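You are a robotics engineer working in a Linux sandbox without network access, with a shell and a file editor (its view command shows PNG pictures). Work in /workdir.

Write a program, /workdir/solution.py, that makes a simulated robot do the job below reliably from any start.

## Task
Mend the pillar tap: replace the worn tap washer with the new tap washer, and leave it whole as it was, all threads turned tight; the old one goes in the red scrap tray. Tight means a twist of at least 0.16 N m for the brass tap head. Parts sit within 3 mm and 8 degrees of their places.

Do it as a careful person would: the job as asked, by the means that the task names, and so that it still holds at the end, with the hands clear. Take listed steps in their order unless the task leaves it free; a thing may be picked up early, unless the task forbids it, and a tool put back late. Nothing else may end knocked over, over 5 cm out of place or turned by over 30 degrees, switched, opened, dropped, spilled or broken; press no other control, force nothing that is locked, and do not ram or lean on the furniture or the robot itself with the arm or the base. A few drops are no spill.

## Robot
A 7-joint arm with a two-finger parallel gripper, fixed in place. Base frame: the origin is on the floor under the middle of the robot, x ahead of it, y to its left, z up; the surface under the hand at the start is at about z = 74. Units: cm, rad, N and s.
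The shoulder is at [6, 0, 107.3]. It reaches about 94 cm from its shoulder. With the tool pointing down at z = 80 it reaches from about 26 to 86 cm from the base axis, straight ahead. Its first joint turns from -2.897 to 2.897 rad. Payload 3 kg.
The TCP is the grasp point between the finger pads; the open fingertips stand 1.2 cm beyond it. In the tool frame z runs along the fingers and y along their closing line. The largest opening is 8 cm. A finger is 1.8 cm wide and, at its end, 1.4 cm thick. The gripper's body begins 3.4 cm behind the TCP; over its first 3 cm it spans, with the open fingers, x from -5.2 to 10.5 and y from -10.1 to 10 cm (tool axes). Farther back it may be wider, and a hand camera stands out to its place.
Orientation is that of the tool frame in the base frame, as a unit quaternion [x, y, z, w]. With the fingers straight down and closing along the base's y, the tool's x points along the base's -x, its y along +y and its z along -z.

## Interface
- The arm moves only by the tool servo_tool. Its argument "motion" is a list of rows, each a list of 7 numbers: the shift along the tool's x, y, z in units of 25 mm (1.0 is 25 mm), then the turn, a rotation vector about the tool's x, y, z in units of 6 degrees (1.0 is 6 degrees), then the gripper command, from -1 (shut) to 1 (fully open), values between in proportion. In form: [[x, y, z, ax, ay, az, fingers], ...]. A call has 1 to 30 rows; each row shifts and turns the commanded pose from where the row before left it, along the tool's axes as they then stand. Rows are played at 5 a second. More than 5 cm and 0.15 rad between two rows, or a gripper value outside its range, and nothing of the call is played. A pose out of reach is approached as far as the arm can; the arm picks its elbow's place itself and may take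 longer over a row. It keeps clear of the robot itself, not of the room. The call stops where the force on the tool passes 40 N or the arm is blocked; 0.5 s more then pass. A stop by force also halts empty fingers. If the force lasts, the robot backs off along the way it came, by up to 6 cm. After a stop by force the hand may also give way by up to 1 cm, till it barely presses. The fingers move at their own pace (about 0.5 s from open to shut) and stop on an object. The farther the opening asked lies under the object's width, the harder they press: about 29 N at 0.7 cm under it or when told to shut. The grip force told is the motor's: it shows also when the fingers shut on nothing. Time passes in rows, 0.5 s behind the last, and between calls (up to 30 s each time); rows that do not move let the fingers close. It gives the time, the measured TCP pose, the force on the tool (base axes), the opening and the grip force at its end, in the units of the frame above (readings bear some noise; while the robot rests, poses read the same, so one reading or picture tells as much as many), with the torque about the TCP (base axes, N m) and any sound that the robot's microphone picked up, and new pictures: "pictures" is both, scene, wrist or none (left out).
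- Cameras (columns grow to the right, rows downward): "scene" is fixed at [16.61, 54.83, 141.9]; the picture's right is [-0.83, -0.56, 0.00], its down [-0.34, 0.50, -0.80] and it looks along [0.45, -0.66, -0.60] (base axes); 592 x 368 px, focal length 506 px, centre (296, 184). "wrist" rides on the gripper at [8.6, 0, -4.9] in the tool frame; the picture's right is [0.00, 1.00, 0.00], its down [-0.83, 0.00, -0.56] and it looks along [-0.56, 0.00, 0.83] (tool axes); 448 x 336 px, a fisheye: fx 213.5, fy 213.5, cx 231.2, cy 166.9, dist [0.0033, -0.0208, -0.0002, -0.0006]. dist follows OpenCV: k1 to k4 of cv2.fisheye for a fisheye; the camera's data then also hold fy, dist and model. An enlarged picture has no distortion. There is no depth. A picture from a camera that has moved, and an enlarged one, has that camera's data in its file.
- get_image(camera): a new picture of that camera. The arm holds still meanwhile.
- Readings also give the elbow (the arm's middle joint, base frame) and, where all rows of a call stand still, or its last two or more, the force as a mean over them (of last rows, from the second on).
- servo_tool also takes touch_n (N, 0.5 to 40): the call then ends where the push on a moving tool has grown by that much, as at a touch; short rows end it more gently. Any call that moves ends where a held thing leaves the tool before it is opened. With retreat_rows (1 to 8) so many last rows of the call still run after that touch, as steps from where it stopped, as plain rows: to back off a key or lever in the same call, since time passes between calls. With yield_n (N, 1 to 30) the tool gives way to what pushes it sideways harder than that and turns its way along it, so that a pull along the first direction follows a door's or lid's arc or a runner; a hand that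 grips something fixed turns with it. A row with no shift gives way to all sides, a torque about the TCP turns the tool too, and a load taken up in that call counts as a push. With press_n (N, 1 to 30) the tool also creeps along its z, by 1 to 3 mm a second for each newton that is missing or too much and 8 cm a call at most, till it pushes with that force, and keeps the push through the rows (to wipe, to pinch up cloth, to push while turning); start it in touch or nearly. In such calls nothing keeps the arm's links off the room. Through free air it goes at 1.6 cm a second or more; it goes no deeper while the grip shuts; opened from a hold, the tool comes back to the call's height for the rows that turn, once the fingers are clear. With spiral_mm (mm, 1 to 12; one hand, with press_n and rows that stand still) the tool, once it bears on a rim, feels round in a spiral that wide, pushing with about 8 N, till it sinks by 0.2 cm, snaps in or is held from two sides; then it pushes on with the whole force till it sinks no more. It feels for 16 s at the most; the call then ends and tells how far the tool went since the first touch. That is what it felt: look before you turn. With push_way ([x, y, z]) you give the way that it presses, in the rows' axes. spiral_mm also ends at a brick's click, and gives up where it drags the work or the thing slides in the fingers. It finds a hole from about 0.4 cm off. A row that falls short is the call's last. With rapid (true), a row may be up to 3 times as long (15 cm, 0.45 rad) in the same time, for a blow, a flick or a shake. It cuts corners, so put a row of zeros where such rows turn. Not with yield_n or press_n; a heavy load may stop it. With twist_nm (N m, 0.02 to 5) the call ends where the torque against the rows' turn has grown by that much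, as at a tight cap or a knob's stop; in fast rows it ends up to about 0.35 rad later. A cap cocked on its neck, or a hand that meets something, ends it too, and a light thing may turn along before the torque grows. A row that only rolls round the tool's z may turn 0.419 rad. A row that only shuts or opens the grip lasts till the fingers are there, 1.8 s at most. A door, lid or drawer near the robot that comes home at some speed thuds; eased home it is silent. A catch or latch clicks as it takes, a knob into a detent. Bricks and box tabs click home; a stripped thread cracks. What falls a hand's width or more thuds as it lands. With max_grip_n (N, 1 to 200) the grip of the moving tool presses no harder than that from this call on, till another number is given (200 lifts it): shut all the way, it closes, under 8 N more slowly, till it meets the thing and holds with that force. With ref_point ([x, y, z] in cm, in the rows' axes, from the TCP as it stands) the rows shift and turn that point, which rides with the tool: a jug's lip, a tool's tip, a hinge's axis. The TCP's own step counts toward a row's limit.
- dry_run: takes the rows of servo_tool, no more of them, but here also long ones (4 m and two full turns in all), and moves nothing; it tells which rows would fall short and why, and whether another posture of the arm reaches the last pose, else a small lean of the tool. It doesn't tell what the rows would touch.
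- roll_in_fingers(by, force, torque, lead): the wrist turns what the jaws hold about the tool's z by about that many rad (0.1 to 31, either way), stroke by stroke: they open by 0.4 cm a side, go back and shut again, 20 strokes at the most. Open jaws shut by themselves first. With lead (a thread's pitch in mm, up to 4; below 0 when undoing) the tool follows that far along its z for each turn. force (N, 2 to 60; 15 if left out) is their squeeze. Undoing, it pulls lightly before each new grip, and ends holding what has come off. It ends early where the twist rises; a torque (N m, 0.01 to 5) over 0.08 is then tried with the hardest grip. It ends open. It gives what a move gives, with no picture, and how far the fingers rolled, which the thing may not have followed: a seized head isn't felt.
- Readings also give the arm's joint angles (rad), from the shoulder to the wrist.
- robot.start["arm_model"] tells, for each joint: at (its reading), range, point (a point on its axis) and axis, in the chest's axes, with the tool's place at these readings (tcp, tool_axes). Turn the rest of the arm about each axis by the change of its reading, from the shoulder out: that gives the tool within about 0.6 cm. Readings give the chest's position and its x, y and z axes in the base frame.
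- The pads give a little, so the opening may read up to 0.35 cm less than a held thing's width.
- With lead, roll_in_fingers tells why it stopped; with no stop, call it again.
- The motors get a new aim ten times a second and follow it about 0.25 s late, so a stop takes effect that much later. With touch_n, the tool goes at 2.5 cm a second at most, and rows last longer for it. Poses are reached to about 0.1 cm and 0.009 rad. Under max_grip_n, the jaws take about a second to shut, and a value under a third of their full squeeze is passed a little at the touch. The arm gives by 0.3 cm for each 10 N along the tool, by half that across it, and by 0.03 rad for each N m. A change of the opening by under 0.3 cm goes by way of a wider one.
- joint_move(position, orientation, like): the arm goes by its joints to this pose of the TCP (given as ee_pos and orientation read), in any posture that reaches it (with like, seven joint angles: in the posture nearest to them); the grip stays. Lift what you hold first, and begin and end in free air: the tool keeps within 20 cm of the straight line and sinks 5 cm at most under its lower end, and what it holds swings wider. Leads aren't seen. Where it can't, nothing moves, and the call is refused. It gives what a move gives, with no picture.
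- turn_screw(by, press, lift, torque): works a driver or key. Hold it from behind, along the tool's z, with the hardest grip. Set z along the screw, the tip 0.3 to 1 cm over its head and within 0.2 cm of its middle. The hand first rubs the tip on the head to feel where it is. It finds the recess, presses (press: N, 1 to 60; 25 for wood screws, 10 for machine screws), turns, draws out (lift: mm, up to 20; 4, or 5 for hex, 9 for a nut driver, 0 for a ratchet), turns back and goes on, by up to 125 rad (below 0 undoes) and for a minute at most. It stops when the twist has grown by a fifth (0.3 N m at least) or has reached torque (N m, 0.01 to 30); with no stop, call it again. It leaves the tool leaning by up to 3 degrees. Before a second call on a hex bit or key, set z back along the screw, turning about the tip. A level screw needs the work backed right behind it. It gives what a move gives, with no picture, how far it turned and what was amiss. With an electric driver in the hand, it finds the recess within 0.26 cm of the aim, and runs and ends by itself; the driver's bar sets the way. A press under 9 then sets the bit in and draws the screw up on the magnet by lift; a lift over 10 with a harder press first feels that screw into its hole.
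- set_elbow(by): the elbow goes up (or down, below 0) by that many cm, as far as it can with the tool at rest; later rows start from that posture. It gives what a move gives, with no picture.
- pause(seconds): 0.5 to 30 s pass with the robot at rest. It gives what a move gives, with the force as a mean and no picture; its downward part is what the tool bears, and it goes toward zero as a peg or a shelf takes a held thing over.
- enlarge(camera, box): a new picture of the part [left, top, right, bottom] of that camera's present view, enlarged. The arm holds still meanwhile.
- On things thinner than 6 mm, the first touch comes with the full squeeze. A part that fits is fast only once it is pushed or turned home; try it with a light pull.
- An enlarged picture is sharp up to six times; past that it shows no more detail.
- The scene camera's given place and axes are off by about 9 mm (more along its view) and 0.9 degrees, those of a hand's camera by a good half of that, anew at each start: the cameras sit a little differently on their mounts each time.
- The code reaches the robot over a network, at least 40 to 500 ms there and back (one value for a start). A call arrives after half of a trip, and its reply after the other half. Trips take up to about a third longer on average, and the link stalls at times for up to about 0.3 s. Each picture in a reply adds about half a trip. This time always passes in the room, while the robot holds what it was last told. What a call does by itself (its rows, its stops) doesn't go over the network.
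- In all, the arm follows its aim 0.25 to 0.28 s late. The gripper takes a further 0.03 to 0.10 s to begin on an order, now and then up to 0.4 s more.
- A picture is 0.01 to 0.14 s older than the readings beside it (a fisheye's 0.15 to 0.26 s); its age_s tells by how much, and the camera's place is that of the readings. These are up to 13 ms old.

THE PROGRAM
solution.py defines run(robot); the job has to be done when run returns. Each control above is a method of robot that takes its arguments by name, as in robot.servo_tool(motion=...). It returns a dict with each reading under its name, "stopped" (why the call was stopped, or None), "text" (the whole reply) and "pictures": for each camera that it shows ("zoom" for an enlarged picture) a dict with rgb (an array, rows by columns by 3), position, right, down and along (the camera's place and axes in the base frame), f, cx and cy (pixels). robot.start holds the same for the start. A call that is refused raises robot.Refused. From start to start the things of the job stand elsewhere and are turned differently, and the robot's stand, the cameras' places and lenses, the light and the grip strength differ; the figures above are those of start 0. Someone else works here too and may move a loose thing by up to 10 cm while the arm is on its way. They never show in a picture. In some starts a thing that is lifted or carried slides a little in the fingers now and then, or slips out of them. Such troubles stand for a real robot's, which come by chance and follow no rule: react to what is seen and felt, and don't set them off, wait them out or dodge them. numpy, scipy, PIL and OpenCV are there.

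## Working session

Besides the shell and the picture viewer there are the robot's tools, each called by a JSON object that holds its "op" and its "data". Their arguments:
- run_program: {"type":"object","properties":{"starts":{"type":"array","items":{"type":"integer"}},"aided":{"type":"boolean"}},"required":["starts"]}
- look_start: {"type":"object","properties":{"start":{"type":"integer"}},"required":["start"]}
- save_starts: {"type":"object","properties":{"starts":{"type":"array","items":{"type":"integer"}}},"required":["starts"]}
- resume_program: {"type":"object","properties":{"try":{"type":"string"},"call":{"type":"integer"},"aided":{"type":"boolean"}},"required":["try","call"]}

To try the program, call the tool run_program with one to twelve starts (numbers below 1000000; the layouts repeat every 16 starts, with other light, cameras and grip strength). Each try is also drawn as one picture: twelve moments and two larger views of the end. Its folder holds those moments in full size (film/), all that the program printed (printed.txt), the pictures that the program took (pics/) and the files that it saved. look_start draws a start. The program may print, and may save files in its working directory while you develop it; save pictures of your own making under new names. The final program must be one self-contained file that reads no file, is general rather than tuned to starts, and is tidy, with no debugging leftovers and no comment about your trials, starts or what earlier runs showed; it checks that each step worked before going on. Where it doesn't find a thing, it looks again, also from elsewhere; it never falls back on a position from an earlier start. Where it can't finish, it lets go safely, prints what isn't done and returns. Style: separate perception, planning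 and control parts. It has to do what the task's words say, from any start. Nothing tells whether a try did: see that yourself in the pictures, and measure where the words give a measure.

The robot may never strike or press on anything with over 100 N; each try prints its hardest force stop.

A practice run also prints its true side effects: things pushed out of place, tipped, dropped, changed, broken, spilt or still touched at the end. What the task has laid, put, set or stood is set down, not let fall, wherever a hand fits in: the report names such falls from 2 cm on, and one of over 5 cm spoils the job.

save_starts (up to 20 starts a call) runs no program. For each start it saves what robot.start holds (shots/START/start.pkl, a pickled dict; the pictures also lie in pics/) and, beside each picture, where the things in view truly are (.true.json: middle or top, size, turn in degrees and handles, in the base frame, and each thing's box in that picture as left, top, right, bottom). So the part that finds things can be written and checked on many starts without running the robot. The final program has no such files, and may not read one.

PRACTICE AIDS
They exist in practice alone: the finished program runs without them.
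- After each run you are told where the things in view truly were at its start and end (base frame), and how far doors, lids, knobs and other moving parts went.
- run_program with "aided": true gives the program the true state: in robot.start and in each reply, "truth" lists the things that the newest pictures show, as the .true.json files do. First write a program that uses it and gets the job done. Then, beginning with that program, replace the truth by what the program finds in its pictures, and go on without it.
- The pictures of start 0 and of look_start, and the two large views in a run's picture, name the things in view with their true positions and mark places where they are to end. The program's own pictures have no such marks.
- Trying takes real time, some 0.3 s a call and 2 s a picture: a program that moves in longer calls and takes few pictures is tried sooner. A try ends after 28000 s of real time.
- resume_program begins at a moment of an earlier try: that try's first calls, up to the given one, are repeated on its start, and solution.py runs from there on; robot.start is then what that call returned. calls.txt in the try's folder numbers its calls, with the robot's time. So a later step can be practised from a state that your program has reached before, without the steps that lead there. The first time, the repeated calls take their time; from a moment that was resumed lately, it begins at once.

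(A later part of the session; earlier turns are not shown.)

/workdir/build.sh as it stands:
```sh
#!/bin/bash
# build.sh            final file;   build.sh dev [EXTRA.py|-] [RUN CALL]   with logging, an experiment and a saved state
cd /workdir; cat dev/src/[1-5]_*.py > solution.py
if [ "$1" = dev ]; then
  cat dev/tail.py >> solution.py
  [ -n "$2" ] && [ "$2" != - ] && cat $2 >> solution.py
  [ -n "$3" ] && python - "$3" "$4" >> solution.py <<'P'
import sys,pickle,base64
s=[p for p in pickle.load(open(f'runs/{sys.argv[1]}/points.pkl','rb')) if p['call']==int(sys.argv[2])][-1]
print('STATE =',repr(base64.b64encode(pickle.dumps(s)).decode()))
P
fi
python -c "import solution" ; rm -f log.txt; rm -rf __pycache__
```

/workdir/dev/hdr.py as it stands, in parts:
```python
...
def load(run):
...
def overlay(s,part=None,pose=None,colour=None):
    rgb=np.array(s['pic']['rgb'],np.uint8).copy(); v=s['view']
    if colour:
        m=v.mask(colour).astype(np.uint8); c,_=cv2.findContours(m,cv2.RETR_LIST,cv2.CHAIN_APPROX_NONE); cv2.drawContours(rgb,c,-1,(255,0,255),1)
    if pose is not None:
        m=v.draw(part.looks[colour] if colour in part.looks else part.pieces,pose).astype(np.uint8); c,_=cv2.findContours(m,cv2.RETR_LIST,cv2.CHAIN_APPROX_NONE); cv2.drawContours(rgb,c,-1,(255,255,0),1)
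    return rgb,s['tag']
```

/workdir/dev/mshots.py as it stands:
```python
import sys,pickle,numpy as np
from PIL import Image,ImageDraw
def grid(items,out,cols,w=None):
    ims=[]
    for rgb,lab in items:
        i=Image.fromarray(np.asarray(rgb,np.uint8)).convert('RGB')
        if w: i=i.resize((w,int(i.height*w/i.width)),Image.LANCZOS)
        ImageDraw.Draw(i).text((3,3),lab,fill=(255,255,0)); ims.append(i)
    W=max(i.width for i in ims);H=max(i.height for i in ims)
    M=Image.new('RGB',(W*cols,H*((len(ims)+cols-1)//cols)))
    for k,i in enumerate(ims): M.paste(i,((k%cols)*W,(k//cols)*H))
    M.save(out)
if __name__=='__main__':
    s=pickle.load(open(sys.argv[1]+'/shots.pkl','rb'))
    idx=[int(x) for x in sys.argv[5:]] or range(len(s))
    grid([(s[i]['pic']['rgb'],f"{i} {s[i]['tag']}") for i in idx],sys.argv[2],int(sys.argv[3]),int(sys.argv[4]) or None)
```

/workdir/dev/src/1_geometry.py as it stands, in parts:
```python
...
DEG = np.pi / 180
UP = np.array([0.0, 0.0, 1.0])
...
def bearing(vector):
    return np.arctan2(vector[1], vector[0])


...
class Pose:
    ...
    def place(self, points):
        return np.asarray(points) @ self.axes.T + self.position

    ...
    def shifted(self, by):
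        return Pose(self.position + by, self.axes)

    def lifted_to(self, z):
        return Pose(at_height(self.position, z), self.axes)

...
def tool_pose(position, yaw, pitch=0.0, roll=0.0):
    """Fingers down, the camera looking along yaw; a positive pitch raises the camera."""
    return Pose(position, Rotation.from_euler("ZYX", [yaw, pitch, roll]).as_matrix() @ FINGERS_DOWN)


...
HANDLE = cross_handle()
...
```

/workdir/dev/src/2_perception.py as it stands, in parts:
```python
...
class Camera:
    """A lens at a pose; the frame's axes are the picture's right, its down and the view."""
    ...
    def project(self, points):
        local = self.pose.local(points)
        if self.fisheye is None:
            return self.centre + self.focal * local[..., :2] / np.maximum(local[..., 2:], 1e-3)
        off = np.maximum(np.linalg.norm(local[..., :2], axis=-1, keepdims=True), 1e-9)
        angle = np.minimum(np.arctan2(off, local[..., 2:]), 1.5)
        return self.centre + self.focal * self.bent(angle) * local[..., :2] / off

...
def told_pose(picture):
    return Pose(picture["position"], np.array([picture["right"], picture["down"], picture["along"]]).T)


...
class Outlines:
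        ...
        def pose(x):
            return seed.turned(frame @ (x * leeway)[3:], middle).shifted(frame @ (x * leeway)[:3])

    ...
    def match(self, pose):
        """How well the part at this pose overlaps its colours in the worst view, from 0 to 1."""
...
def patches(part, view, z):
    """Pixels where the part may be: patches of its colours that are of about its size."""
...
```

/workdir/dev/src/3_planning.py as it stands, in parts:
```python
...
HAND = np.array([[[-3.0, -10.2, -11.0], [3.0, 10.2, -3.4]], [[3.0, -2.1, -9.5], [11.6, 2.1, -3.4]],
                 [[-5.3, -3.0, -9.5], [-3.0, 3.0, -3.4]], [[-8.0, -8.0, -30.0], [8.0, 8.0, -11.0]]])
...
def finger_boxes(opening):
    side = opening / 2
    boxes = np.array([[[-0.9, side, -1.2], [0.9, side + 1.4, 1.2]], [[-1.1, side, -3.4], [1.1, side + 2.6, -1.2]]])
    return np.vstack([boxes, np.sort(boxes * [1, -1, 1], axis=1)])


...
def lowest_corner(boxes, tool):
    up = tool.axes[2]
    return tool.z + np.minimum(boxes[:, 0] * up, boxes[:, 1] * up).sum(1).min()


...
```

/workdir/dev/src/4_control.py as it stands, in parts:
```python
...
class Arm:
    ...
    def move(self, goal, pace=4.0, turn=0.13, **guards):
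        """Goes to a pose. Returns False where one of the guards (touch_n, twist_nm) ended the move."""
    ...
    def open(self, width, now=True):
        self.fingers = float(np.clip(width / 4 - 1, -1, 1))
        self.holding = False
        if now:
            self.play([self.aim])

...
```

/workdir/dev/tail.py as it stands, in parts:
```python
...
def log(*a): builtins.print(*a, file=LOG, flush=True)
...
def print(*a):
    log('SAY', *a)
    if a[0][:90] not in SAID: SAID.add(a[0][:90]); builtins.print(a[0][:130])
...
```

{"op": "run_program", "data": {"starts": [1,2,3,4,5,6,7,8], "aided": true}}

```text
start 1: the program ran to its end; ended at 1277 s after 800 calls; force stops 0; side effects: none; picture: runs/021_start1/film.png
truly, at the start (base frame, cm): new tap washer middle [62.8, 23.5, 75.7], turned -51.0 degrees; brass tap head middle [66.8, 14.0, 85.1], turned -90.0 degrees; cross handle middle [66.8, 14.0, 88.2], turned -90.0 degrees; scrap tray top [61.9, -5.3, 74.4], turned -117.0 degrees
truly, at the end (base frame, cm): new tap washer middle [62.8, 23.5, 75.7], turned -51.0 degrees; brass tap head middle [60.7, 28.9, 75.4], turned -46.0 degrees; cross handle middle [50.8, 14.1, 75.0], turned -105.0 degrees; worn tap washer middle [66.8, 14.0, 82.9], turned -89.0 degrees; scrap tray top [61.9, -5.3, 74.4], turned -117.0 degrees; tap leaflet middle [86.8, 4.2, 87.3], turned -86.0 degrees; red scrap tray middle [61.9, -5.3, 74.9], turned -117.0 degrees; trap body middle [68.2, -19.5, 77.6], turned 0.0 degrees; red seal middle [56.8, -20.5, 74.6], turned -90.0 degrees; trap bottom middle [67.8, -30.0, 76.6], turned -90.0 degrees
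While trying to take the head out: the part slipped out of the fingers
While trying to put the worn washer in the scrap tray: the worn washer isn't in sight
LLS[0] > MAXCALLS: raise RuntimeError('too many calls')
                            ^^^^^^^^^^^^^^^^^^^^^^^^^^^^^^^^^^^^
RuntimeEr

start 2: the program ran to its end; ended at 554 s after 415 calls; force stops 0; side effects: none; picture: runs/021_start2/film.png
truly, at the start (base frame, cm): new tap washer middle [33.6, 54.4, 75.7], turned -133.0 degrees; brass tap head middle [51.5, 50.1, 85.1], turned -45.0 degrees; cross handle middle [51.5, 50.1, 88.2], turned -45.0 degrees; scrap tray top [57.6, 33.7, 74.4], turned -53.0 degrees
truly, at the end (base frame, cm): brass tap head middle [51.5, 50.1, 85.1], turned -46.0 degrees; cross handle middle [51.5, 50.1, 88.2], turned -45.0 degrees; worn tap washer middle [57.6, 33.7, 76.1], turned -60.0 degrees; scrap tray top [57.7, 33.7, 74.4], turned -53.0 degrees; red scrap tray middle [57.7, 33.7, 74.9], turned -53.0 degrees; trap body middle [76.2, 27.4, 77.6], turned 45.0 degrees; red seal middle [68.8, 18.6, 74.6], turned -45.0 degrees; black sealing ring middle [76.2, 12.6, 75.2], turned -45.0 degrees; seal rest middle [76.2, 12.6, 74.5], turned -45.0 degrees; trap bottom middle [83.3, 19.7, 76.6], turned -45.0 degrees
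The tap is mended.

start 3: the program ran to its end; ended at 584 s after 454 calls; force stops 0; side effects: none; picture: runs/021_start3/film.png
truly, at the start (base frame, cm): new tap washer middle [45.3, 54.3, 75.7], turned 79.0 degrees; brass tap head middle [58.5, 57.1, 85.1], turned -45.0 degrees; cross handle middle [58.5, 57.1, 88.2], turned -45.0 degrees; scrap tray top [53.7, 37.7, 74.4], turned -59.0 degrees; red scrap tray middle [53.7, 37.7, 74.9], turned -59.0 degrees
truly, at the end (base frame, cm): brass tap head middle [58.5, 57.1, 85.1], turned -165.0 degrees; cross handle middle [58.5, 57.1, 88.2], turned -45.0 degrees; worn tap washer middle [53.7, 37.8, 76.1], turned -54.0 degrees; scrap tray top [53.7, 37.7, 74.4], turned -59.0 degrees; red scrap tray middle [53.7, 37.7, 74.9], turned -59.0 degrees; red seal middle [75.9, 25.7, 74.6], turned -45.0 degrees; trap body middle [83.3, 34.5, 77.6], turned 45.0 degrees
While trying to screw the head in tight: the tap head has moved
The tap is mended.

start 4: the program ran to its end; ended at 1387 s after 800 calls; force stops 3, the hardest at 40 N; side effects: none; picture: runs/021_start4/film.png
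truly, at the start (base frame, cm): new tap washer middle [45.9, 43.9, 75.7], turned -61.0 degrees; brass tap head middle [47.9, 53.6, 85.1], turned -45.0 degrees; cross handle middle [47.9, 53.6, 88.2], turned -45.0 degrees; scrap tray top [61.6, 43.3, 74.4], turned -49.0 degrees; red seal middle [65.3, 22.1, 74.6], turned -45.0 degrees; trap body middle [72.6, 30.9, 77.6], turned 45.0 degrees; red scrap tray middle [61.6, 43.3, 74.9], turned -49.0 degrees; black sealing ring middle [72.7, 16.1, 75.2], turned -45.0 degrees; seal rest middle [72.7, 16.1, 74.5], turned -45.0 degrees
truly, at the end (base frame, cm): new tap washer middle [45.9, 43.9, 75.7], turned -61.0 degrees; brass tap head middle [47.9, 53.6, 85.1], turned -45.0 degrees; cross handle middle [39.2, 55.3, 74.9], turned 130.0 degrees; scrap tray top [61.6, 43.3, 74.4], turned -49.0 degrees
While trying to take the handle off: the part slipped out of the fingers
While trying to take the handle off: the arm was held up (stopped in row 1: the force on the tool passed its limit at 40 N (the re
While trying to take the handle off: the handle isn't in sight
LLS[0] > MAXCALLS: raise RuntimeError('too many calls')
                            ^^^^^^^^^^^^^^^^^^^^^^^^^^^^^^^^^^^^
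RuntimeEr

start 5: the program ran to its end; ended at 540 s after 413 calls; force stops 0; side effects: none; picture: runs/021_start5/film.png
truly, at the start (base frame, cm): new tap washer middle [77.5, 23.4, 75.7], turned -39.0 degrees; brass tap head middle [66.8, 34.0, 85.1], turned -90.0 degrees; cross handle middle [66.8, 34.0, 88.2], turned -90.0 degrees; scrap tray top [47.5, 28.6, 74.4], turned 103.0 degrees
truly, at the end (base frame, cm): brass tap head middle [66.8, 34.0, 85.1], turned -90.0 degrees; cross handle middle [66.8, 34.0, 88.2], turned -91.0 degrees; worn tap washer middle [47.4, 28.9, 76.1], turned -87.0 degrees; scrap tray top [47.5, 28.6, 74.4], turned 103.0 degrees; red scrap tray middle [47.5, 28.6, 74.9], turned 103.0 degrees; red seal middle [56.8, -0.5, 74.6], turned -90.0 degrees; trap body middle [68.2, 0.5, 77.6], turned 0.0 degrees
The tap is mended.

start 6: the program ran to its end; ended at 591 s after 482 calls; force stops 0; side effects: none; picture: runs/021_start6/film.png
truly, at the start (base frame, cm): new tap washer middle [38.4, 61.8, 75.7], turned -128.0 degrees; brass tap head middle [47.9, 67.7, 85.1], turned -45.0 degrees; cross handle middle [47.9, 67.7, 88.2], turned -45.0 degrees; scrap tray top [44.2, 47.5, 74.4], turned -23.0 degrees; red scrap tray middle [44.2, 47.5, 74.9], turned -23.0 degrees; red seal middle [65.3, 36.3, 74.6], turned -45.0 degrees; trap body middle [72.6, 45.1, 77.6], turned 45.0 degrees; black sealing ring middle [72.7, 30.3, 75.2], turned -45.0 degrees; seal rest middle [72.7, 30.3, 74.5], turned -45.0 degrees
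truly, at the end (base frame, cm): brass tap head middle [47.9, 67.7, 85.1], turned -44.0 degrees; cross handle middle [47.9, 67.7, 88.2], turned -45.0 degrees; worn tap washer middle [44.1, 47.4, 76.1], turned -52.0 degrees; scrap tray top [44.3, 47.5, 74.4], turned -23.0 degrees; red scrap tray middle [44.3, 47.5, 74.9], turned -23.0 degrees; red seal middle [65.3, 36.3, 74.6], turned -45.0 degrees; trap body middle [72.6, 45.1, 77.6], turned 45.0 degrees
While trying to put the worn washer in the scrap tray: the hand doesn't fit round the worn washer
The tap is mended.

start 7: the program ran to its end; ended at 815 s after 548 calls; force stops 0; side effects: none; picture: runs/021_start7/film.png
truly, at the start (base frame, cm): new tap washer middle [53.0, 17.7, 75.7], turned -16.0 degrees; brass tap head middle [66.8, 9.0, 85.1], turned -90.0 degrees; cross handle middle [66.8, 9.0, 88.2], turned -90.0 degrees; scrap tray top [49.8, 1.2, 74.4], turned -117.0 degrees; red scrap tray middle [49.8, 1.2, 74.9], turned -117.0 degrees
truly, at the end (base frame, cm): brass tap head middle [66.8, 9.0, 85.1], turned -89.0 degrees; cross handle middle [62.7, 27.0, 75.0], turned -112.0 degrees; worn tap washer middle [49.7, 1.2, 76.1], turned -100.0 degrees; scrap tray top [49.8, 1.3, 74.4], turned -117.0 degrees; tap leaflet middle [85.3, 12.4, 87.3], turned -86.0 degrees; red scrap tray middle [49.8, 1.3, 74.9], turned -117.0 degrees
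While trying to put the new washer in: the new washer has moved
While trying to push the handle on: the handle has moved
Not done: push the handle on; see that the worn washer is still in the tray

start 8: the program ran to its end; ended at 1118 s after 718 calls; force stops 1, the hardest at 40 N; side effects: none; picture: runs/021_start8/film.png
truly, at the start (base frame, cm): new tap washer middle [41.3, 54.6, 75.7], turned 171.0 degrees; brass tap head middle [51.5, 50.1, 85.1], turned -45.0 degrees; cross handle middle [51.5, 50.1, 88.2], turned -45.0 degrees; scrap tray top [49.2, 35.3, 74.4], turned -40.0 degrees; red scrap tray middle [49.2, 35.3, 74.9], turned -40.0 degrees; red seal middle [68.8, 18.6, 74.6], turned -45.0 degrees
truly, at the end (base frame, cm): new tap washer middle [41.3, 54.6, 75.7], turned 171.0 degrees; brass tap head middle [51.5, 50.1, 85.1], turned -45.0 degrees; cross handle middle [64.5, 42.7, 74.9], turned 176.0 degrees; scrap tray top [49.2, 35.3, 74.4], turned -40.0 degrees; red scrap tray middle [49.2, 35.3, 74.9], turned -40.0 degrees; red seal middle [68.8, 18.6, 74.6], turned -45.0 degrees; trap body middle [76.2, 27.4, 77.6], turned 45.0 degrees; black sealing ring middle [76.2, 12.6, 75.2], turned -45.0 degrees; seal rest middle [76.2, 12.6, 74.5], turned -45.0 degrees; trap bottom middle [83.3, 19.7, 76.6], turned -45.0 degrees
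While trying to take the handle off: the part slipped out of the fingers
While trying to take the handle off: the handle isn't in sight
While trying to take the handle off: the arm was held up (stopped in row 5: the force on the tool passed its limit at 40 N (the re
Not done: take the handle off; take the head out; put the worn washer in the scrap tray; put the new washer in; screw the head in
```

```bash
cd /workdir; cat > c.sh <<'E'
#!/bin/bash
# c.sh RUN PATTERN BEFORE AFTER : compact context of the first match
grep -m${5:-1} -B$3 -A$4 "$2" runs/$1/log.txt | sed "s/stopped in row/row/; s/the force on the tool changed by as much as was.*/touch/; s/ Tz=[-0-9.]*//; s/ g=[-0-9.]*//; s/  */ /g" | cut -c1-${6:-170}
E
for s in 1 4 8; do echo "== $s"; bash c.sh 021_start$s 'slipped' 6 0; grep -A100 -m1 slipped runs/021_start$s/log.txt | grep -v '^  ' | head -6 | cut -c1-150; done; for s in 4 8; do bash c.sh 021_start$s 'held up' 4 0; done
```

```text
== 1
 155 n=5 {'touch_n': 4.5} p=[66.93 13.94 86.17] a=[121.7 0.2 0. ] F=[-0.4, 0.0, -2.7] w=2.96 
 156 n=7 p=[66.92 14.03 88.36] a=[121.7 0.2 -0.1] F=[0.4, -0.3, -1.9] w=2.13 
 157 n=2 p=[66.93 14.01 89.89] a=[121.7 0.2 -0.1] F=[0.0, -0.1, -2.4] w=2.13 
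 158 n=2 p=[66.92 14.02 90.36] a=[121.7 0.2 -0.1] F=[0.4, -0.3, -1.6] w=2.13 
 159 n=2 p=[66.89 13.96 91.87] a=[121.7 0.2 -0.1] F=[-0.9, -0.3, -1.9] w=2.13 
 160 n=11 p=[69.03 34.07 91.82] a=[40.9 -0.1 -0.4] F=[-0.2, -0.2, -0.1] w=0.0 heard: thud
SAY While trying to take the head out: the part slipped out of the fingers
SAY While trying to take the head out: the part slipped out of the fingers
STEP take the head out POINT call=160 t=221.1
EST tap head at call 170 [63.16 30.66 76.01] err=[ 0.03 -0.03 -0.11] tilt=103.3/103 dyaw=-17.5 match=0.95 3.2s
STEP put the worn washer in the scrap tray POINT call=170 t=233.8
EST worn washer at call 177 None  match=0.16 1.9s
EST worn washer at call 188 None  match=0.16 0.0s
== 4
 73 n=3 {'max_grip_n': 60} p=[47.94 53.6 88.87] a=[89.4 -0.2 -0.2] F=[0.2, -2.9, -0.5] w=2.99 
 74 n=6 p=[47.97 53.68 90.33] a=[89.4 -0.1 -0.2] F=[0.4, -0.3, -1.5] w=2.99 heard: pop
 75 n=2 p=[48.01 53.65 91.85] a=[89.4 -0.1 -0.2] F=[0.2, 0.3, -0.9] w=2.98 
 76 n=2 p=[47.99 53.64 92.37] a=[89.4 -0.1 -0.2] F=[-0.2, 0.5, -0.9] w=2.98 
 77 n=2 p=[47.84 53.56 93.86] a=[89.4 -0.1 -0.1] F=[-0.7, -1.1, -1.9] w=2.98 
 78 n=7 p=[35.95 65.55 93.81] a=[76.4 0.1 -0.3] F=[-0.3, -0.3, -1.5] w=0.0 row 7: the held thing left the tool; the commanded pose is heard: thud
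SAY While trying to take the handle off: the part slipped out of the fingers
SAY While trying to take the handle off: the part slipped out of the fingers
STEP take the handle off POINT call=78 t=88.1
EST handle at call 87 None  match=0.38 3.8s
EST handle at call 95 None  match=0.07 1.2s
EST handle at call 102 None  match=0.37 4.8s
EST handle at call 110 None  match=0.50 1.0s
== 8
 73 n=1 p=[51.45 49.99 88.81] a=[89.4 -0.3 0. ] F=[-0.8, 0.0, 0.3] w=4.82 
 74 n=3 {'max_grip_n': 60} p=[51.48 50.06 88.87] a=[89.7 -0.4 0.1] F=[2.9, 4.3, 0.1] w=3.03 
 75 n=5 p=[51.44 49.97 90.24] a=[89.6 -0.2 0.4] F=[-1.4, -0.1, -0.6] w=3.03 heard: pop
 76 n=2 p=[51.48 49.96 91.78] a=[89.6 -0.2 0.4] F=[1.0, -0.6, -0.7] w=3.03 
 77 n=2 p=[51.45 49.96 92.25] a=[89.6 -0.2 0.4] F=[-0.5, 0.5, -1.2] w=3.03 
 78 n=2 p=[51.47 49.98 93.75] a=[89.7 -0.3 0.3] F=[-0.5, -0.6, -0.6] w=0.0 row 2: the held thing left the tool; the commanded pose is 
SAY While trying to take the handle off: the part slipped out of the fingers
SAY While trying to take the handle off: the part slipped out of the fingers
STEP take the handle off POINT call=78 t=83.6
EST handle at call 89 None  match=0.95 0.0s
EST handle at call 96 None  match=0.95 0.0s
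EST handle at call 103 None  match=0.95 0.0s
EST handle at call 114 None  match=0.51 2.4s
 111 n=5 p=[45.53 56.36 87.15] a=[-40.4 -0. -0.1] F=[-0.4, -0.4, 0.1] w=0.0 
 114 n=1 p=[45.73 56.42 90.16] a=[-40.5 -0. -0.1] F=[0.0, -0.1, -0.9] w=0.0 
 115 n=21 p=[47.71 53.26 90.06] a=[109.5 0.1 -0.2] F=[0.2, -0.4, 0.1] w=0.0 
 116 n=1 p=[47.88 53.31 89.46] a=[109.2 0.1 -0.2] F=[2.7, -0.8, 2.9] w=0.0 row 1: the force on the tool passed its limit at 40 N (the 
SAY While trying to take the handle off: the arm was held up (row 1: the force on the tool passed its limit at 40 N (the readings are from after the stop); the commanded 
SAY While trying to take the handle off: the handle isn't in sight
STEP take the handle off POINT call=161 t=218.0
 162 n=16 p=[ 49.54 50.51 105.97] a=[-16. -0.3 -0.2] F=[0.3, -0.6, -0.9] w=0.0 
 163 n=5 p=[49.51 50.45 87.43] a=[-15.7 0.3 -0. ] F=[0.6, 0.3, -0.1] w=0.0 row 5: the force on the tool passed its limit at 40 N (the 
SAY While trying to take the handle off: the arm was held up (row 5: the force on the tool passed its limit at 40 N (the readings are from after the stop); the commanded 
```

```bash
cd /workdir && cat > tmp/a.py <<'P'
exec(open('/workdir/dev/hdr.py').read())
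items=[]
def at(S,c): return [s for s in S if s['call']<=c][-2:]
S,P=load('021_start1'); items+=[overlay(s,colour='verdigris') for s in at(S,177)]
S,P=load('021_start4'); items+=[overlay(s,colour='chrome and blue') for s in at(S,87)]; print([s['K']['cross handle'] for s in at(S,87)][0])
items+=[overlay(s,colour='chrome and blue') for s in at(S,80)[-1:]]
S,P=load('021_start8'); items+=[overlay(s,colour='chrome and blue') for s in at(S,82)[-1:]]; print(S[-1]['K']['cross handle'])
S,P=load('021_start7'); items+=[overlay(s,colour='chrome and blue') for s in S[-2:]]
grid(items,'tmp/m.png',4,380)
P
python tmp/a.py; grep -v '^  ' runs/021_start7/log.txt | tail -8 | cut -c1-170; bash c.sh 021_start6 "doesn't fit" 8 0
```

```text
{'name': 'cross handle', 'centre': [39.2, 55.3, 74.9], 'size': [5.6, 5.6, 1.9], 'yaw': 130.0, 'tilt': 180, 'foot_top_z': [74.0, 75.9]}
{'name': 'cross handle', 'centre': [64.5, 42.7, 74.9], 'size': [5.6, 5.6, 1.9], 'yaw': 176.0, 'tilt': 180, 'foot_top_z': [74.0, 75.9]}
STEP push the handle on POINT call=503 t=752.7
EST handle at call 510 [62.67 26.92 74.03] err=[-0.04 -0.08 -0.02] tilt=0.4/0 dyaw=0.1 match=0.95 0.3s
SAY While trying to push the handle on: the handle has moved
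STEP push the handle on POINT call=527 t=783.4
EST handle at call 534 [62.67 26.93 74.05] err=[-0.03 -0.07  0.  ] tilt=0.4/0 dyaw=0.1 match=0.95 0.4s
SAY While trying to push the handle on: the handle has moved
STEP push the handle on POINT call=547 t=810.3
SAY Not done: push the handle on; see that the worn washer is still in the tray
 173 n=13 p=[47.84 65.73 87.51] a=[84.9 0. 0.2] F=[-0.2, 0.4, -0.1] w=4.75 
EST worn washer at call 175 [47.37 67.44 81.38] err=[-0.23 -0.11 0.14] tilt=11.4/0 dyaw=1.5 match=0.81 0.4s
 176 dry would fall short: row 1, 2 (row 1: the arm is stretched; short by 2.8 cm and 0.349 rad; no clear posture reaches the last pose from here; it does with the tool t
 177 dry would fall short: row 1, 2 (row 1: the arm is stretched; short by 2.9 cm and 0.489 rad; no clear posture reaches the last pose from here; it does with the tool t
 178 dry would fall short: row 2, 3 (row 2: the arm is stretched; short by 2.8 cm and 0.611 rad; no clear posture reaches the last pose from here; it does with the tool t
 179 dry would fall short: row 2, 3 (row 2: the arm is stretched; short by 1.7 cm and 0.559 rad; no clear posture reaches the last pose from here; it does with the tool t
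 180 dry would fall short: row 3, 4 (row 3: the arm is stretched; short by 1.5 cm and 0.576 rad; no clear posture reaches the last pose from here; it does with the tool t
 181 dry would fall short: row 3, 4 (row 3: the arm is stretched; short by 1.4 cm and 0.628 rad; no clear posture reaches the last pose from here; it does with the tool t
SAY While trying to put the worn washer in the scrap tray: the hand doesn't fit round the worn washer
```

View /workdir/tmp/m.png

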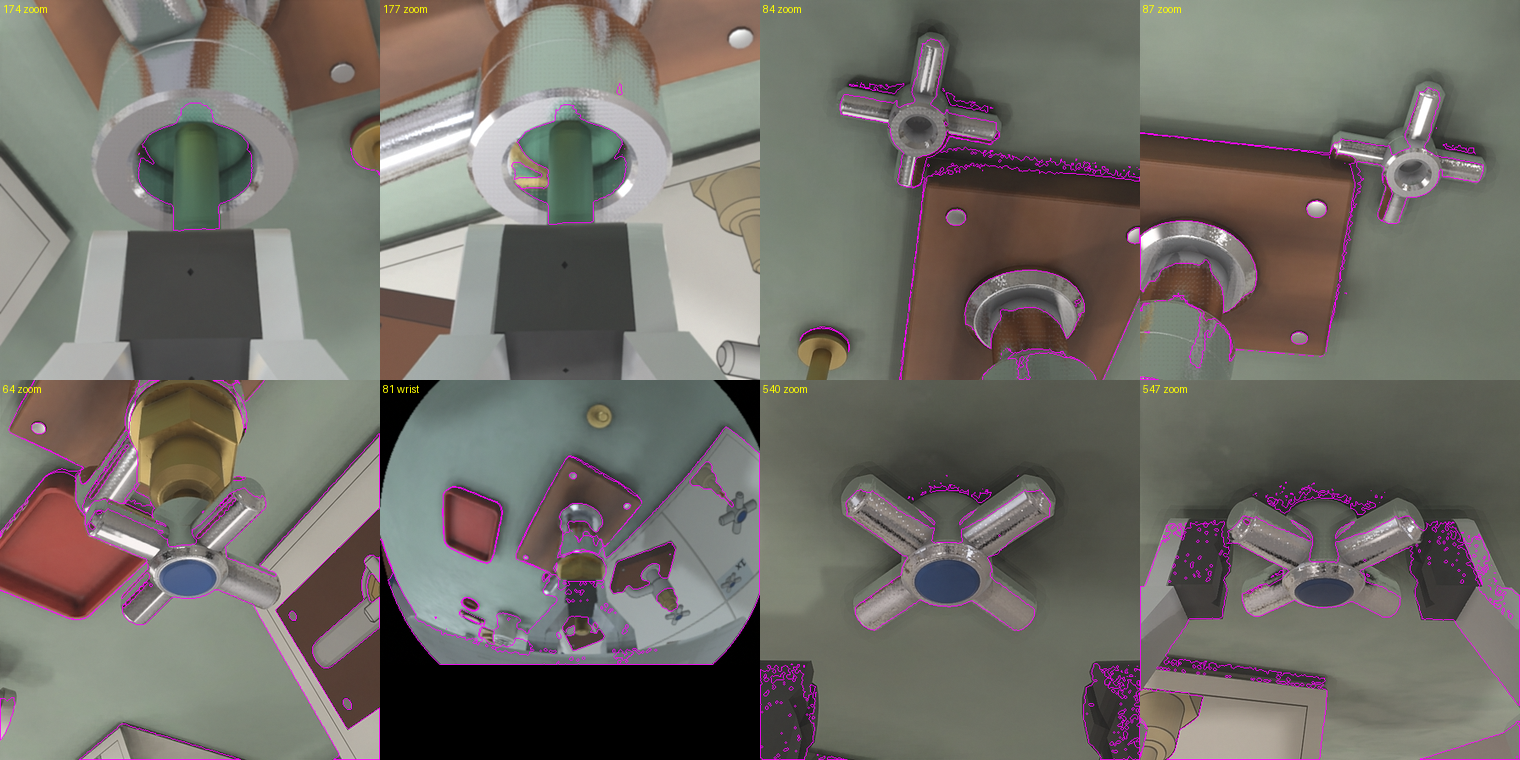

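```bash
cd /workdir
cat > dev/x_tilt.py <<'P'
def EXPERIMENT(job):
    arm = job.arm; spot = np.array([46., 36., 74.]); yaw = bearing(spot) + 90 * DEG
    print(str({k: v for k, v in job.robot.start['arm_model'].items()}))
    log(job.robot.start['arm_model'])
    arm.open(2.6); arm.move(tool_pose(spot + 30 * UP, yaw))
    for p in (0, -15, -25, -35, -45, -55, -70, 30, 40, 50, 60, 70, 80, 90):
        tool = tool_pose(spot + (16 if abs(p) > 45 else 12) * UP, yaw, p * DEG)
        arm.move(tool.shifted(2 * UP))
        arm.move(tool.lifted_to(74.), pace=0.4, touch_n=3)
        r = arm.reading; model = arm.pose.z - lowest_corner(np.vstack([HAND, finger_boxes(2.6)]), arm.pose)
        log('TILT', p, f'h={arm.pose.z - 74:.2f} model={model:.2f}', r['force'], r['wrist_torque'], r['joint angles'] if 'joint angles' in r else [k for k in r])
        if p in (-45, 60, 90):
            c = Camera(job.robot.start['pictures']['scene'], told_pose(job.robot.start['pictures']['scene'])).project(arm.pose.place([0, 0, -8]))
            job.robot.get_image(camera='scene')
        arm.move(arm.aim.lifted_to(92))
P
bash build.sh dev dev/x_tilt.py
```

```text
(no output)
```

{"op": "run_program", "data": {"starts": [0], "aided": true}}

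```text
start 0: the program ran to its end; ended at 157 s after 59 calls; force stops 0; side effects: none; picture: runs/022_start0/film.png
truly, at the start (base frame, cm): new tap washer middle [49.8, 14.9, 75.7], turned 68.0 degrees; brass tap head middle [66.8, 9.0, 85.1], turned -90.0 degrees; cross handle middle [66.8, 9.0, 88.2], turned -90.0 degrees; scrap tray top [53.3, 2.9, 74.4], turned -118.0 degrees; red scrap tray middle [53.3, 2.9, 74.9], turned -118.0 degrees; red seal middle [56.8, -25.5, 74.6], turned -90.0 degrees; trap body middle [68.2, -24.5, 77.6], turned 0.0 degrees
truly, at the end (base frame, cm): new tap washer middle [49.8, 14.9, 75.7], turned 68.0 degrees; brass tap head middle [66.8, 9.0, 85.1], turned -90.0 degrees; cross handle middle [66.8, 9.0, 88.2], turned -90.0 degrees; scrap tray top [53.3, 2.9, 74.4], turned -118.0 degrees; red scrap tray middle [53.3, 2.9, 74.9], turned -118.0 degrees
{'at': [-0.16825, -0.60336, -0.01641, 2.59513, -0.01012, 1.15017, -0.17785], 'range': [[-2.86234, 2.86234], [-1.72788, 1.72788], [
solution.py:826: UserWarning: Gimbal lock detected. Setting third angle to zero since it is not possible to uniquely determine all angles.
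  poses = between(self.aim, goal, pace, turn)
```

```bash
cd /workdir && grep -v '^  ' runs/022_start0/log.txt | cut -c1-900 | sed -n '2,20p'; python dev/mshots.py runs/022_start0 tmp/m.png 3 520
```

```text
{'at': [-0.16825, -0.60336, -0.01641, 2.59513, -0.01012, 1.15017, -0.17785], 'range': [[-2.86234, 2.86234], [-1.72788, 1.72788], [-2.86234, 2.86234], [0.10472, 3.03687], [-2.86234, 2.86234], [-0.57596, 3.12414], [-3.64774, 2.07694]], 'point': [[6.0, 0.0, 0.0], [6.0, 0.0, 0.0], [-11.68, 3.0, 26.02], [-5.01, 1.73, 30.7], [32.8, -5.14, 22.54], [32.8, -5.14, 22.54], [41.45, -6.69, 11.84]], 'axis': [[0.0, 0.0, 1.0], [0.1675, 0.9859, 0.0], [-0.5595, 0.095, 0.8234], [0.1807, 0.9835, 0.0093], [0.8984, -0.1612, -0.4085], [0.1766, 0.9843, 0.0], [-0.0002, 0.0001, -1.0]], 'slides': [False, False, False, False, False, False, False], 'tcp': [41.45, -6.69, 1.84], 'tool_axes': [[-1.0, -0.0002, 0.0002], [-0.0002, 1.0, 0.0001], [-0.0002, 0.0001, -1.0]]}
TILT 0 h=1.24 model=1.21 [-0.4, 0.4, 1.3] [0.01, 0.01, 0.03] [0.56, 0.588, 0.143, 2.208, -0.216, 0.361, -1.353]
TILT -15 h=1.43 model=1.39 [0.6, -0.8, 1.8] [-0.05, 0.04, 0.05] [0.382, 0.606, 0.307, 2.211, 0.243, 0.361, -1.819]
TILT -25 h=1.48 model=1.80 [-0.2, -0.6, 0.6] [-0.04, -0.01, 0.03] [0.26, 0.634, 0.393, 2.182, 0.492, 0.443, -2.108]
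TILT -35 h=1.51 model=3.89 [0.4, 0.9, -0.5] [-0.02, 0.03, 0.01] [0.176, 0.675, 0.438, 2.135, 0.668, 0.567, -2.299]
TILT -45 h=3.29 model=5.80 [-0.8, 0.1, 0.1] [0.01, 0.01, 0.0] [0.101, 0.679, 0.463, 2.107, 0.785, 0.724, -2.419]
TILT -55 h=4.97 model=7.53 [-0.9, -2.3, 5.2] [-0.48, -0.34, -0.18] [0.04, 0.705, 0.468, 2.056, 0.843, 0.902, -2.485]
TILT -70 h=7.92 model=9.75 [0.1, -0.5, -0.4] [-0.04, -0.05, -0.02] [-0.065, 0.756, 0.508, 2.014, 0.93, 1.126, -2.56]
TILT 30 h=1.51 model=1.49 [0.3, -0.1, 1.3] [0.03, 0.0, 0.0] [0.744, 0.623, 0.086, 2.082, -0.899, 0.749, -0.649]
TILT 40 h=1.51 model=1.50 [-1.2, 1.3, 1.1] [-0.01, 0.0, 0.0] [0.791, 0.672, 0.106, 2.014, -1.0, 0.942, -0.552]
TILT 50 h=1.48 model=1.87 [-1.0, -0.1, 0.7] [0.01, -0.03, -0.01] [0.84, 0.73, 0.122, 1.953, -1.058, 1.126, -0.476]
TILT 60 h=2.28 model=2.90 [0.1, 0.1, 0.8] [-0.01, -0.01, 0.01] [0.892, 0.787, 0.124, 1.885, -1.107, 1.311, -0.433]
TILT 70 h=3.34 model=3.83 [-0.4, -0.8, 1.2] [0.11, 0.05, 0.05] [0.949, 0.846, 0.113, 1.82, -1.138, 1.491, -0.419]
TILT 80 h=4.35 model=5.96 [-0.8, 0.8, 1.0] [0.02, 0.03, 0.02] [1.007, 0.913, 0.094, 1.752, -1.169, 1.653, -0.414]
TILT 90 h=5.21 model=8.02 [0.3, 0.6, -0.3] [0.02, 0.02, -0.01] [1.066, 0.991, 0.063, 1.682, -1.196, 1.806, -0.417]
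```

View /workdir/tmp/m.png

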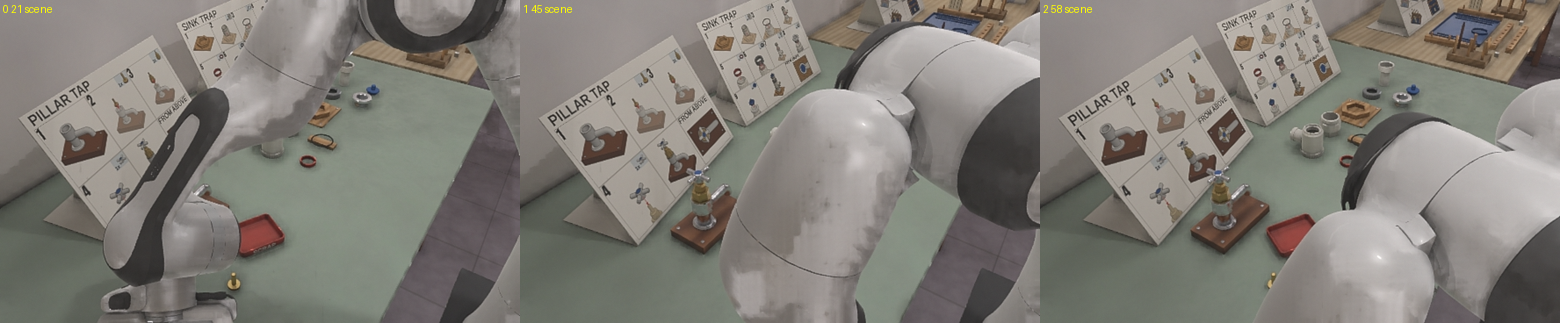

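```bash
cd /workdir
grep -h GRIP runs/021_*/log.txt | sed 's/at call //; s/ dyaw=[-0-9.]*//g; s/  */ /g' | awk '{$1="";print}' | sed 's/new err.*old/old/' | cut -c1-150; grep -h '^EST' runs/021_start[23567]/log.txt | grep -v None | python -c "
import sys,re,numpy as np,collections
D=collections.defaultdict(list)
for l in sys.stdin:
    m=re.match(r'EST (.*) at call \d+ \[(.*?)\] err=\[(.*?)\] tilt=(.*?)/(.*?) dyaw=(\S+) match=(\S+)',l)
    if m: D[m[1],float(m[2].split()[2])>78].append([*map(float,m[3].split()),float(m[4]),float(m[6]),float(m[7])])
np.set_printoptions(precision=2,suppress=True)
for k,v in D.items(): v=np.array(v); print(k,len(v),'max',np.abs(v[:,:5]).max(0),'minmatch',v[:,5].min())
"
```

```text
 handle 80 shift=[-0.07 -0.12 -0.09] swing=[-2.52 2.09 0.05] old err=[ 0.04 -0.01 -0.1 ] tilt=0.0/5 match=0.91 0.1s
 handle 85 shift=[-0.11 -0.01 0.12] swing=[-0.21 1.8 0. ] old err=[0.1 0.02 0.02] tilt=0.1/0 match=0.96 0.1s
 tap head 176 shift=[-0.16 -0.03 0.26] swing=[0.63 1.29 0.18] old err=[-0.02 0.08 0.19] tilt=0.4/1 match=0.98 0.1s
 worn washer 215 shift=[-0.24 -0.03 0.17] swing=[-0.44 0.41 0.12] old err=[-0.04 -0.07 0.05] tilt=0.4/1 match=0.94 0.1s
 new washer 254 shift=[-0.31 0.01 0.18] swing=[ 0.2 0.97 -0. ] old err=[ 0.03 -0.04 0. ] tilt=0.1/1 match=0.90 0.2s
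 tap head 302 shift=[-0.3 -0.02 0.12] swing=[ 0.52 0.34 -0.04] old err=[-0.06 0.07 -0.01] tilt=0.3/0 match=0.97 0.2s
 handle 393 shift=[-0.12 -0.03 0.07] swing=[ 0.14 1.81 -0.05] old err=[-0.02 -0.02 -0.04] tilt=0.1/0 match=0.95 0.1s
 handle 77 shift=[-0.08 0.02 0.07] swing=[ 0.14 2.84 -0.04] old err=[ 0.03 0.03 -0.02] tilt=0.3/0 match=0.95 0.1s
 tap head 167 shift=[-0.29 0.03 0.11] swing=[-0.11 1.05 -0.24] old err=[-0. -0.07 0.02] tilt=0.2/0 match=0.95 0.2s
 worn washer 208 shift=[-0.17 0.04 0.04] swing=[0.76 0.43 0.03] old err=[-0.06 -0.05 -0.04] tilt=0.1/1 match=0.90 0.1s
 new washer 246 shift=[-0.24 0.07 0.2 ] swing=[0.76 0.63 0.07] old err=[-0.02 0. 0.02] tilt=0.3/0 match=0.92 0.1s
 tap head 333 shift=[-0.2 0.04 0.21] swing=[ 0.17 1.32 -0.19] old err=[0.04 0.02 0.13] tilt=0.4/0 match=0.97 0.2s
 handle 431 shift=[-0.06 0.08 0.06] swing=[-0.12 1.7 0.03] old err=[-0.01 -0.01 -0.02] tilt=0.3/0 match=0.96 0.1s
 handle 82 shift=[-0.1 -0.01 0.09] swing=[-0.05 1.15 -0.01] old err=[-0. 0.05 0.09] tilt=0.1/0 match=0.96 0.1s
 tap head 163 shift=[-0.15 0.04 0.04] swing=[ 0.28 0.16 -0.17] old err=[ 0.05 0.01 -0.02] tilt=0.3/0 match=0.98 0.1s
 worn washer 201 shift=[-0.09 0.01 0.05] swing=[0.18 0.24 0.05] old err=[0.12 0.08 0.03] tilt=0.3/0 match=0.92 0.1s
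 new washer 240 shift=[-0.27 0.04 0.21] swing=[-0.35 0.45 0.11] old err=[0.06 0.06 0.09] tilt=0.2/1 match=0.93 0.1s
 tap head 290 shift=[-0.1 -0.02 0.18] swing=[ 0.73 0.49 -0.27] old err=[-0.05 -0.02 0.17] tilt=0.3/1 match=0.97 0.1s
 handle 389 shift=[-0.09 0.03 0.05] swing=[-0.65 2.33 0.01] old err=[-0.02 0.03 -0.02] tilt=0.2/0 match=0.93 0.1s
 handle 72 shift=[-0.03 0.02 0.24] swing=[ 0.14 9.11 -0.01] old err=[0. 0.08 0.09] tilt=0.3/0 match=0.88 0.1s
 tap head 156 shift=[-0.26 0.06 0.06] swing=[ 0.2 0.44 -0.03] old err=[-0.02 -0.05 0.1 ] tilt=0.0/0 match=0.98 0.1s
 worn washer 277 shift=[-0.17 0.04 0.15] swing=[ 0.35 -0.3 0.07] old err=[-0.03 -0. 0.2 ] tilt=0.2/0 match=0.89 0.1s
 new washer 314 shift=[-0.36 0.03 0.2 ] swing=[0.12 0.7 0.04] old err=[-0.01 -0.03 0.08] tilt=0.2/0 match=0.86 0.1s
 tap head 364 shift=[-0.33 0.03 0.14] swing=[0.53 0.59 0.03] old err=[ 0.08 -0.02 0.07] tilt=0.5/0 match=0.98 0.1s
 handle 459 shift=[-0.02 0.07 0.12] swing=[0.11 6.99 0.1 ] old err=[0.06 0.02 0.06] tilt=0.1/0 match=0.91 0.1s
 handle 81 shift=[-0.02 -0.1 0.21] swing=[ 0.83 8.26 -0.06] old err=[0.01 0.01 0.03] tilt=0.1/0 match=0.82 0.1s
 tap head 163 shift=[-0.08 -0.03 0.14] swing=[ 0.15 0. -0.6 ] old err=[ 0.04 -0.02 0.07] tilt=0.3/0 match=0.97 0.1s
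 worn washer 203 shift=[-0.14 -0. 0.07] swing=[0.32 0.1 0.06] old err=[-0.04 -0. 0.03] tilt=0.3/1 match=0.90 0.1s
 new washer 260 shift=[-0.3 0.02 0.1 ] swing=[0.5 0.87 0.03] old err=[-0.01 -0.04 -0.1 ] tilt=0.1/0 match=0.82 0.1s
 tap head 306 shift=[-0.23 0.06 0.1 ] swing=[ 0.19 -0.02 0.07] old err=[ 0.01 -0.07 0.02] tilt=0.3/0 match=0.98 0.1s
('handle', True) 9 max [0.05 0.07 0.06 1.3  0.9 ] minmatch 0.92
('handle', False) 17 max [0.09 0.09 0.07 0.7  0.6 ] minmatch 0.94
('tap head', True) 10 max [0.06 0.08 0.11 0.5  2.  ] minmatch 0.95
('tap head', False) 11 max [0.09 0.08 0.1  0.5  1.4 ] minmatch 0.97
('worn washer', True) 10 max [ 0.26  0.21  0.14 12.2   5.9 ] minmatch 0.77
('worn washer', False) 9 max [0.11 0.07 0.12 0.3  7.2 ] minmatch 0.87
('new washer', False) 6 max [0.07 0.07 0.1  0.6  7.4 ] minmatch 0.92
('new washer', True) 11 max [0.11 0.13 0.09 2.6  7.1 ] minmatch 0.96
```

```bash
cd /workdir && cat > tmp/a.py <<'P'
exec(open('/workdir/dev/hdr.py').read())
items=[]
for run in ('021_start4','021_start8'):
    S,P=load(run); t=S[-1]['K']['cross handle']; c=np.array(t['centre'])
    ws=[s for s in S if s['call']>78 and 'wrist' in s['tag']][:4]
    for s in ws:
        rgb,tag=overlay(s,colour='chrome and blue'); v=s['view']
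        cv2.circle(rgb,v.project(c).round().astype(int).tolist(),22,(0,255,255),1)
        for p in patches(HANDLE,v,75.2): cv2.circle(rgb,p.round().astype(int).tolist(),3,(255,255,0),-1)
        items.append((rgb,tag))
grid(items,'tmp/m.png',4,400)
P
python tmp/a.py
```

```text
(no output)
```

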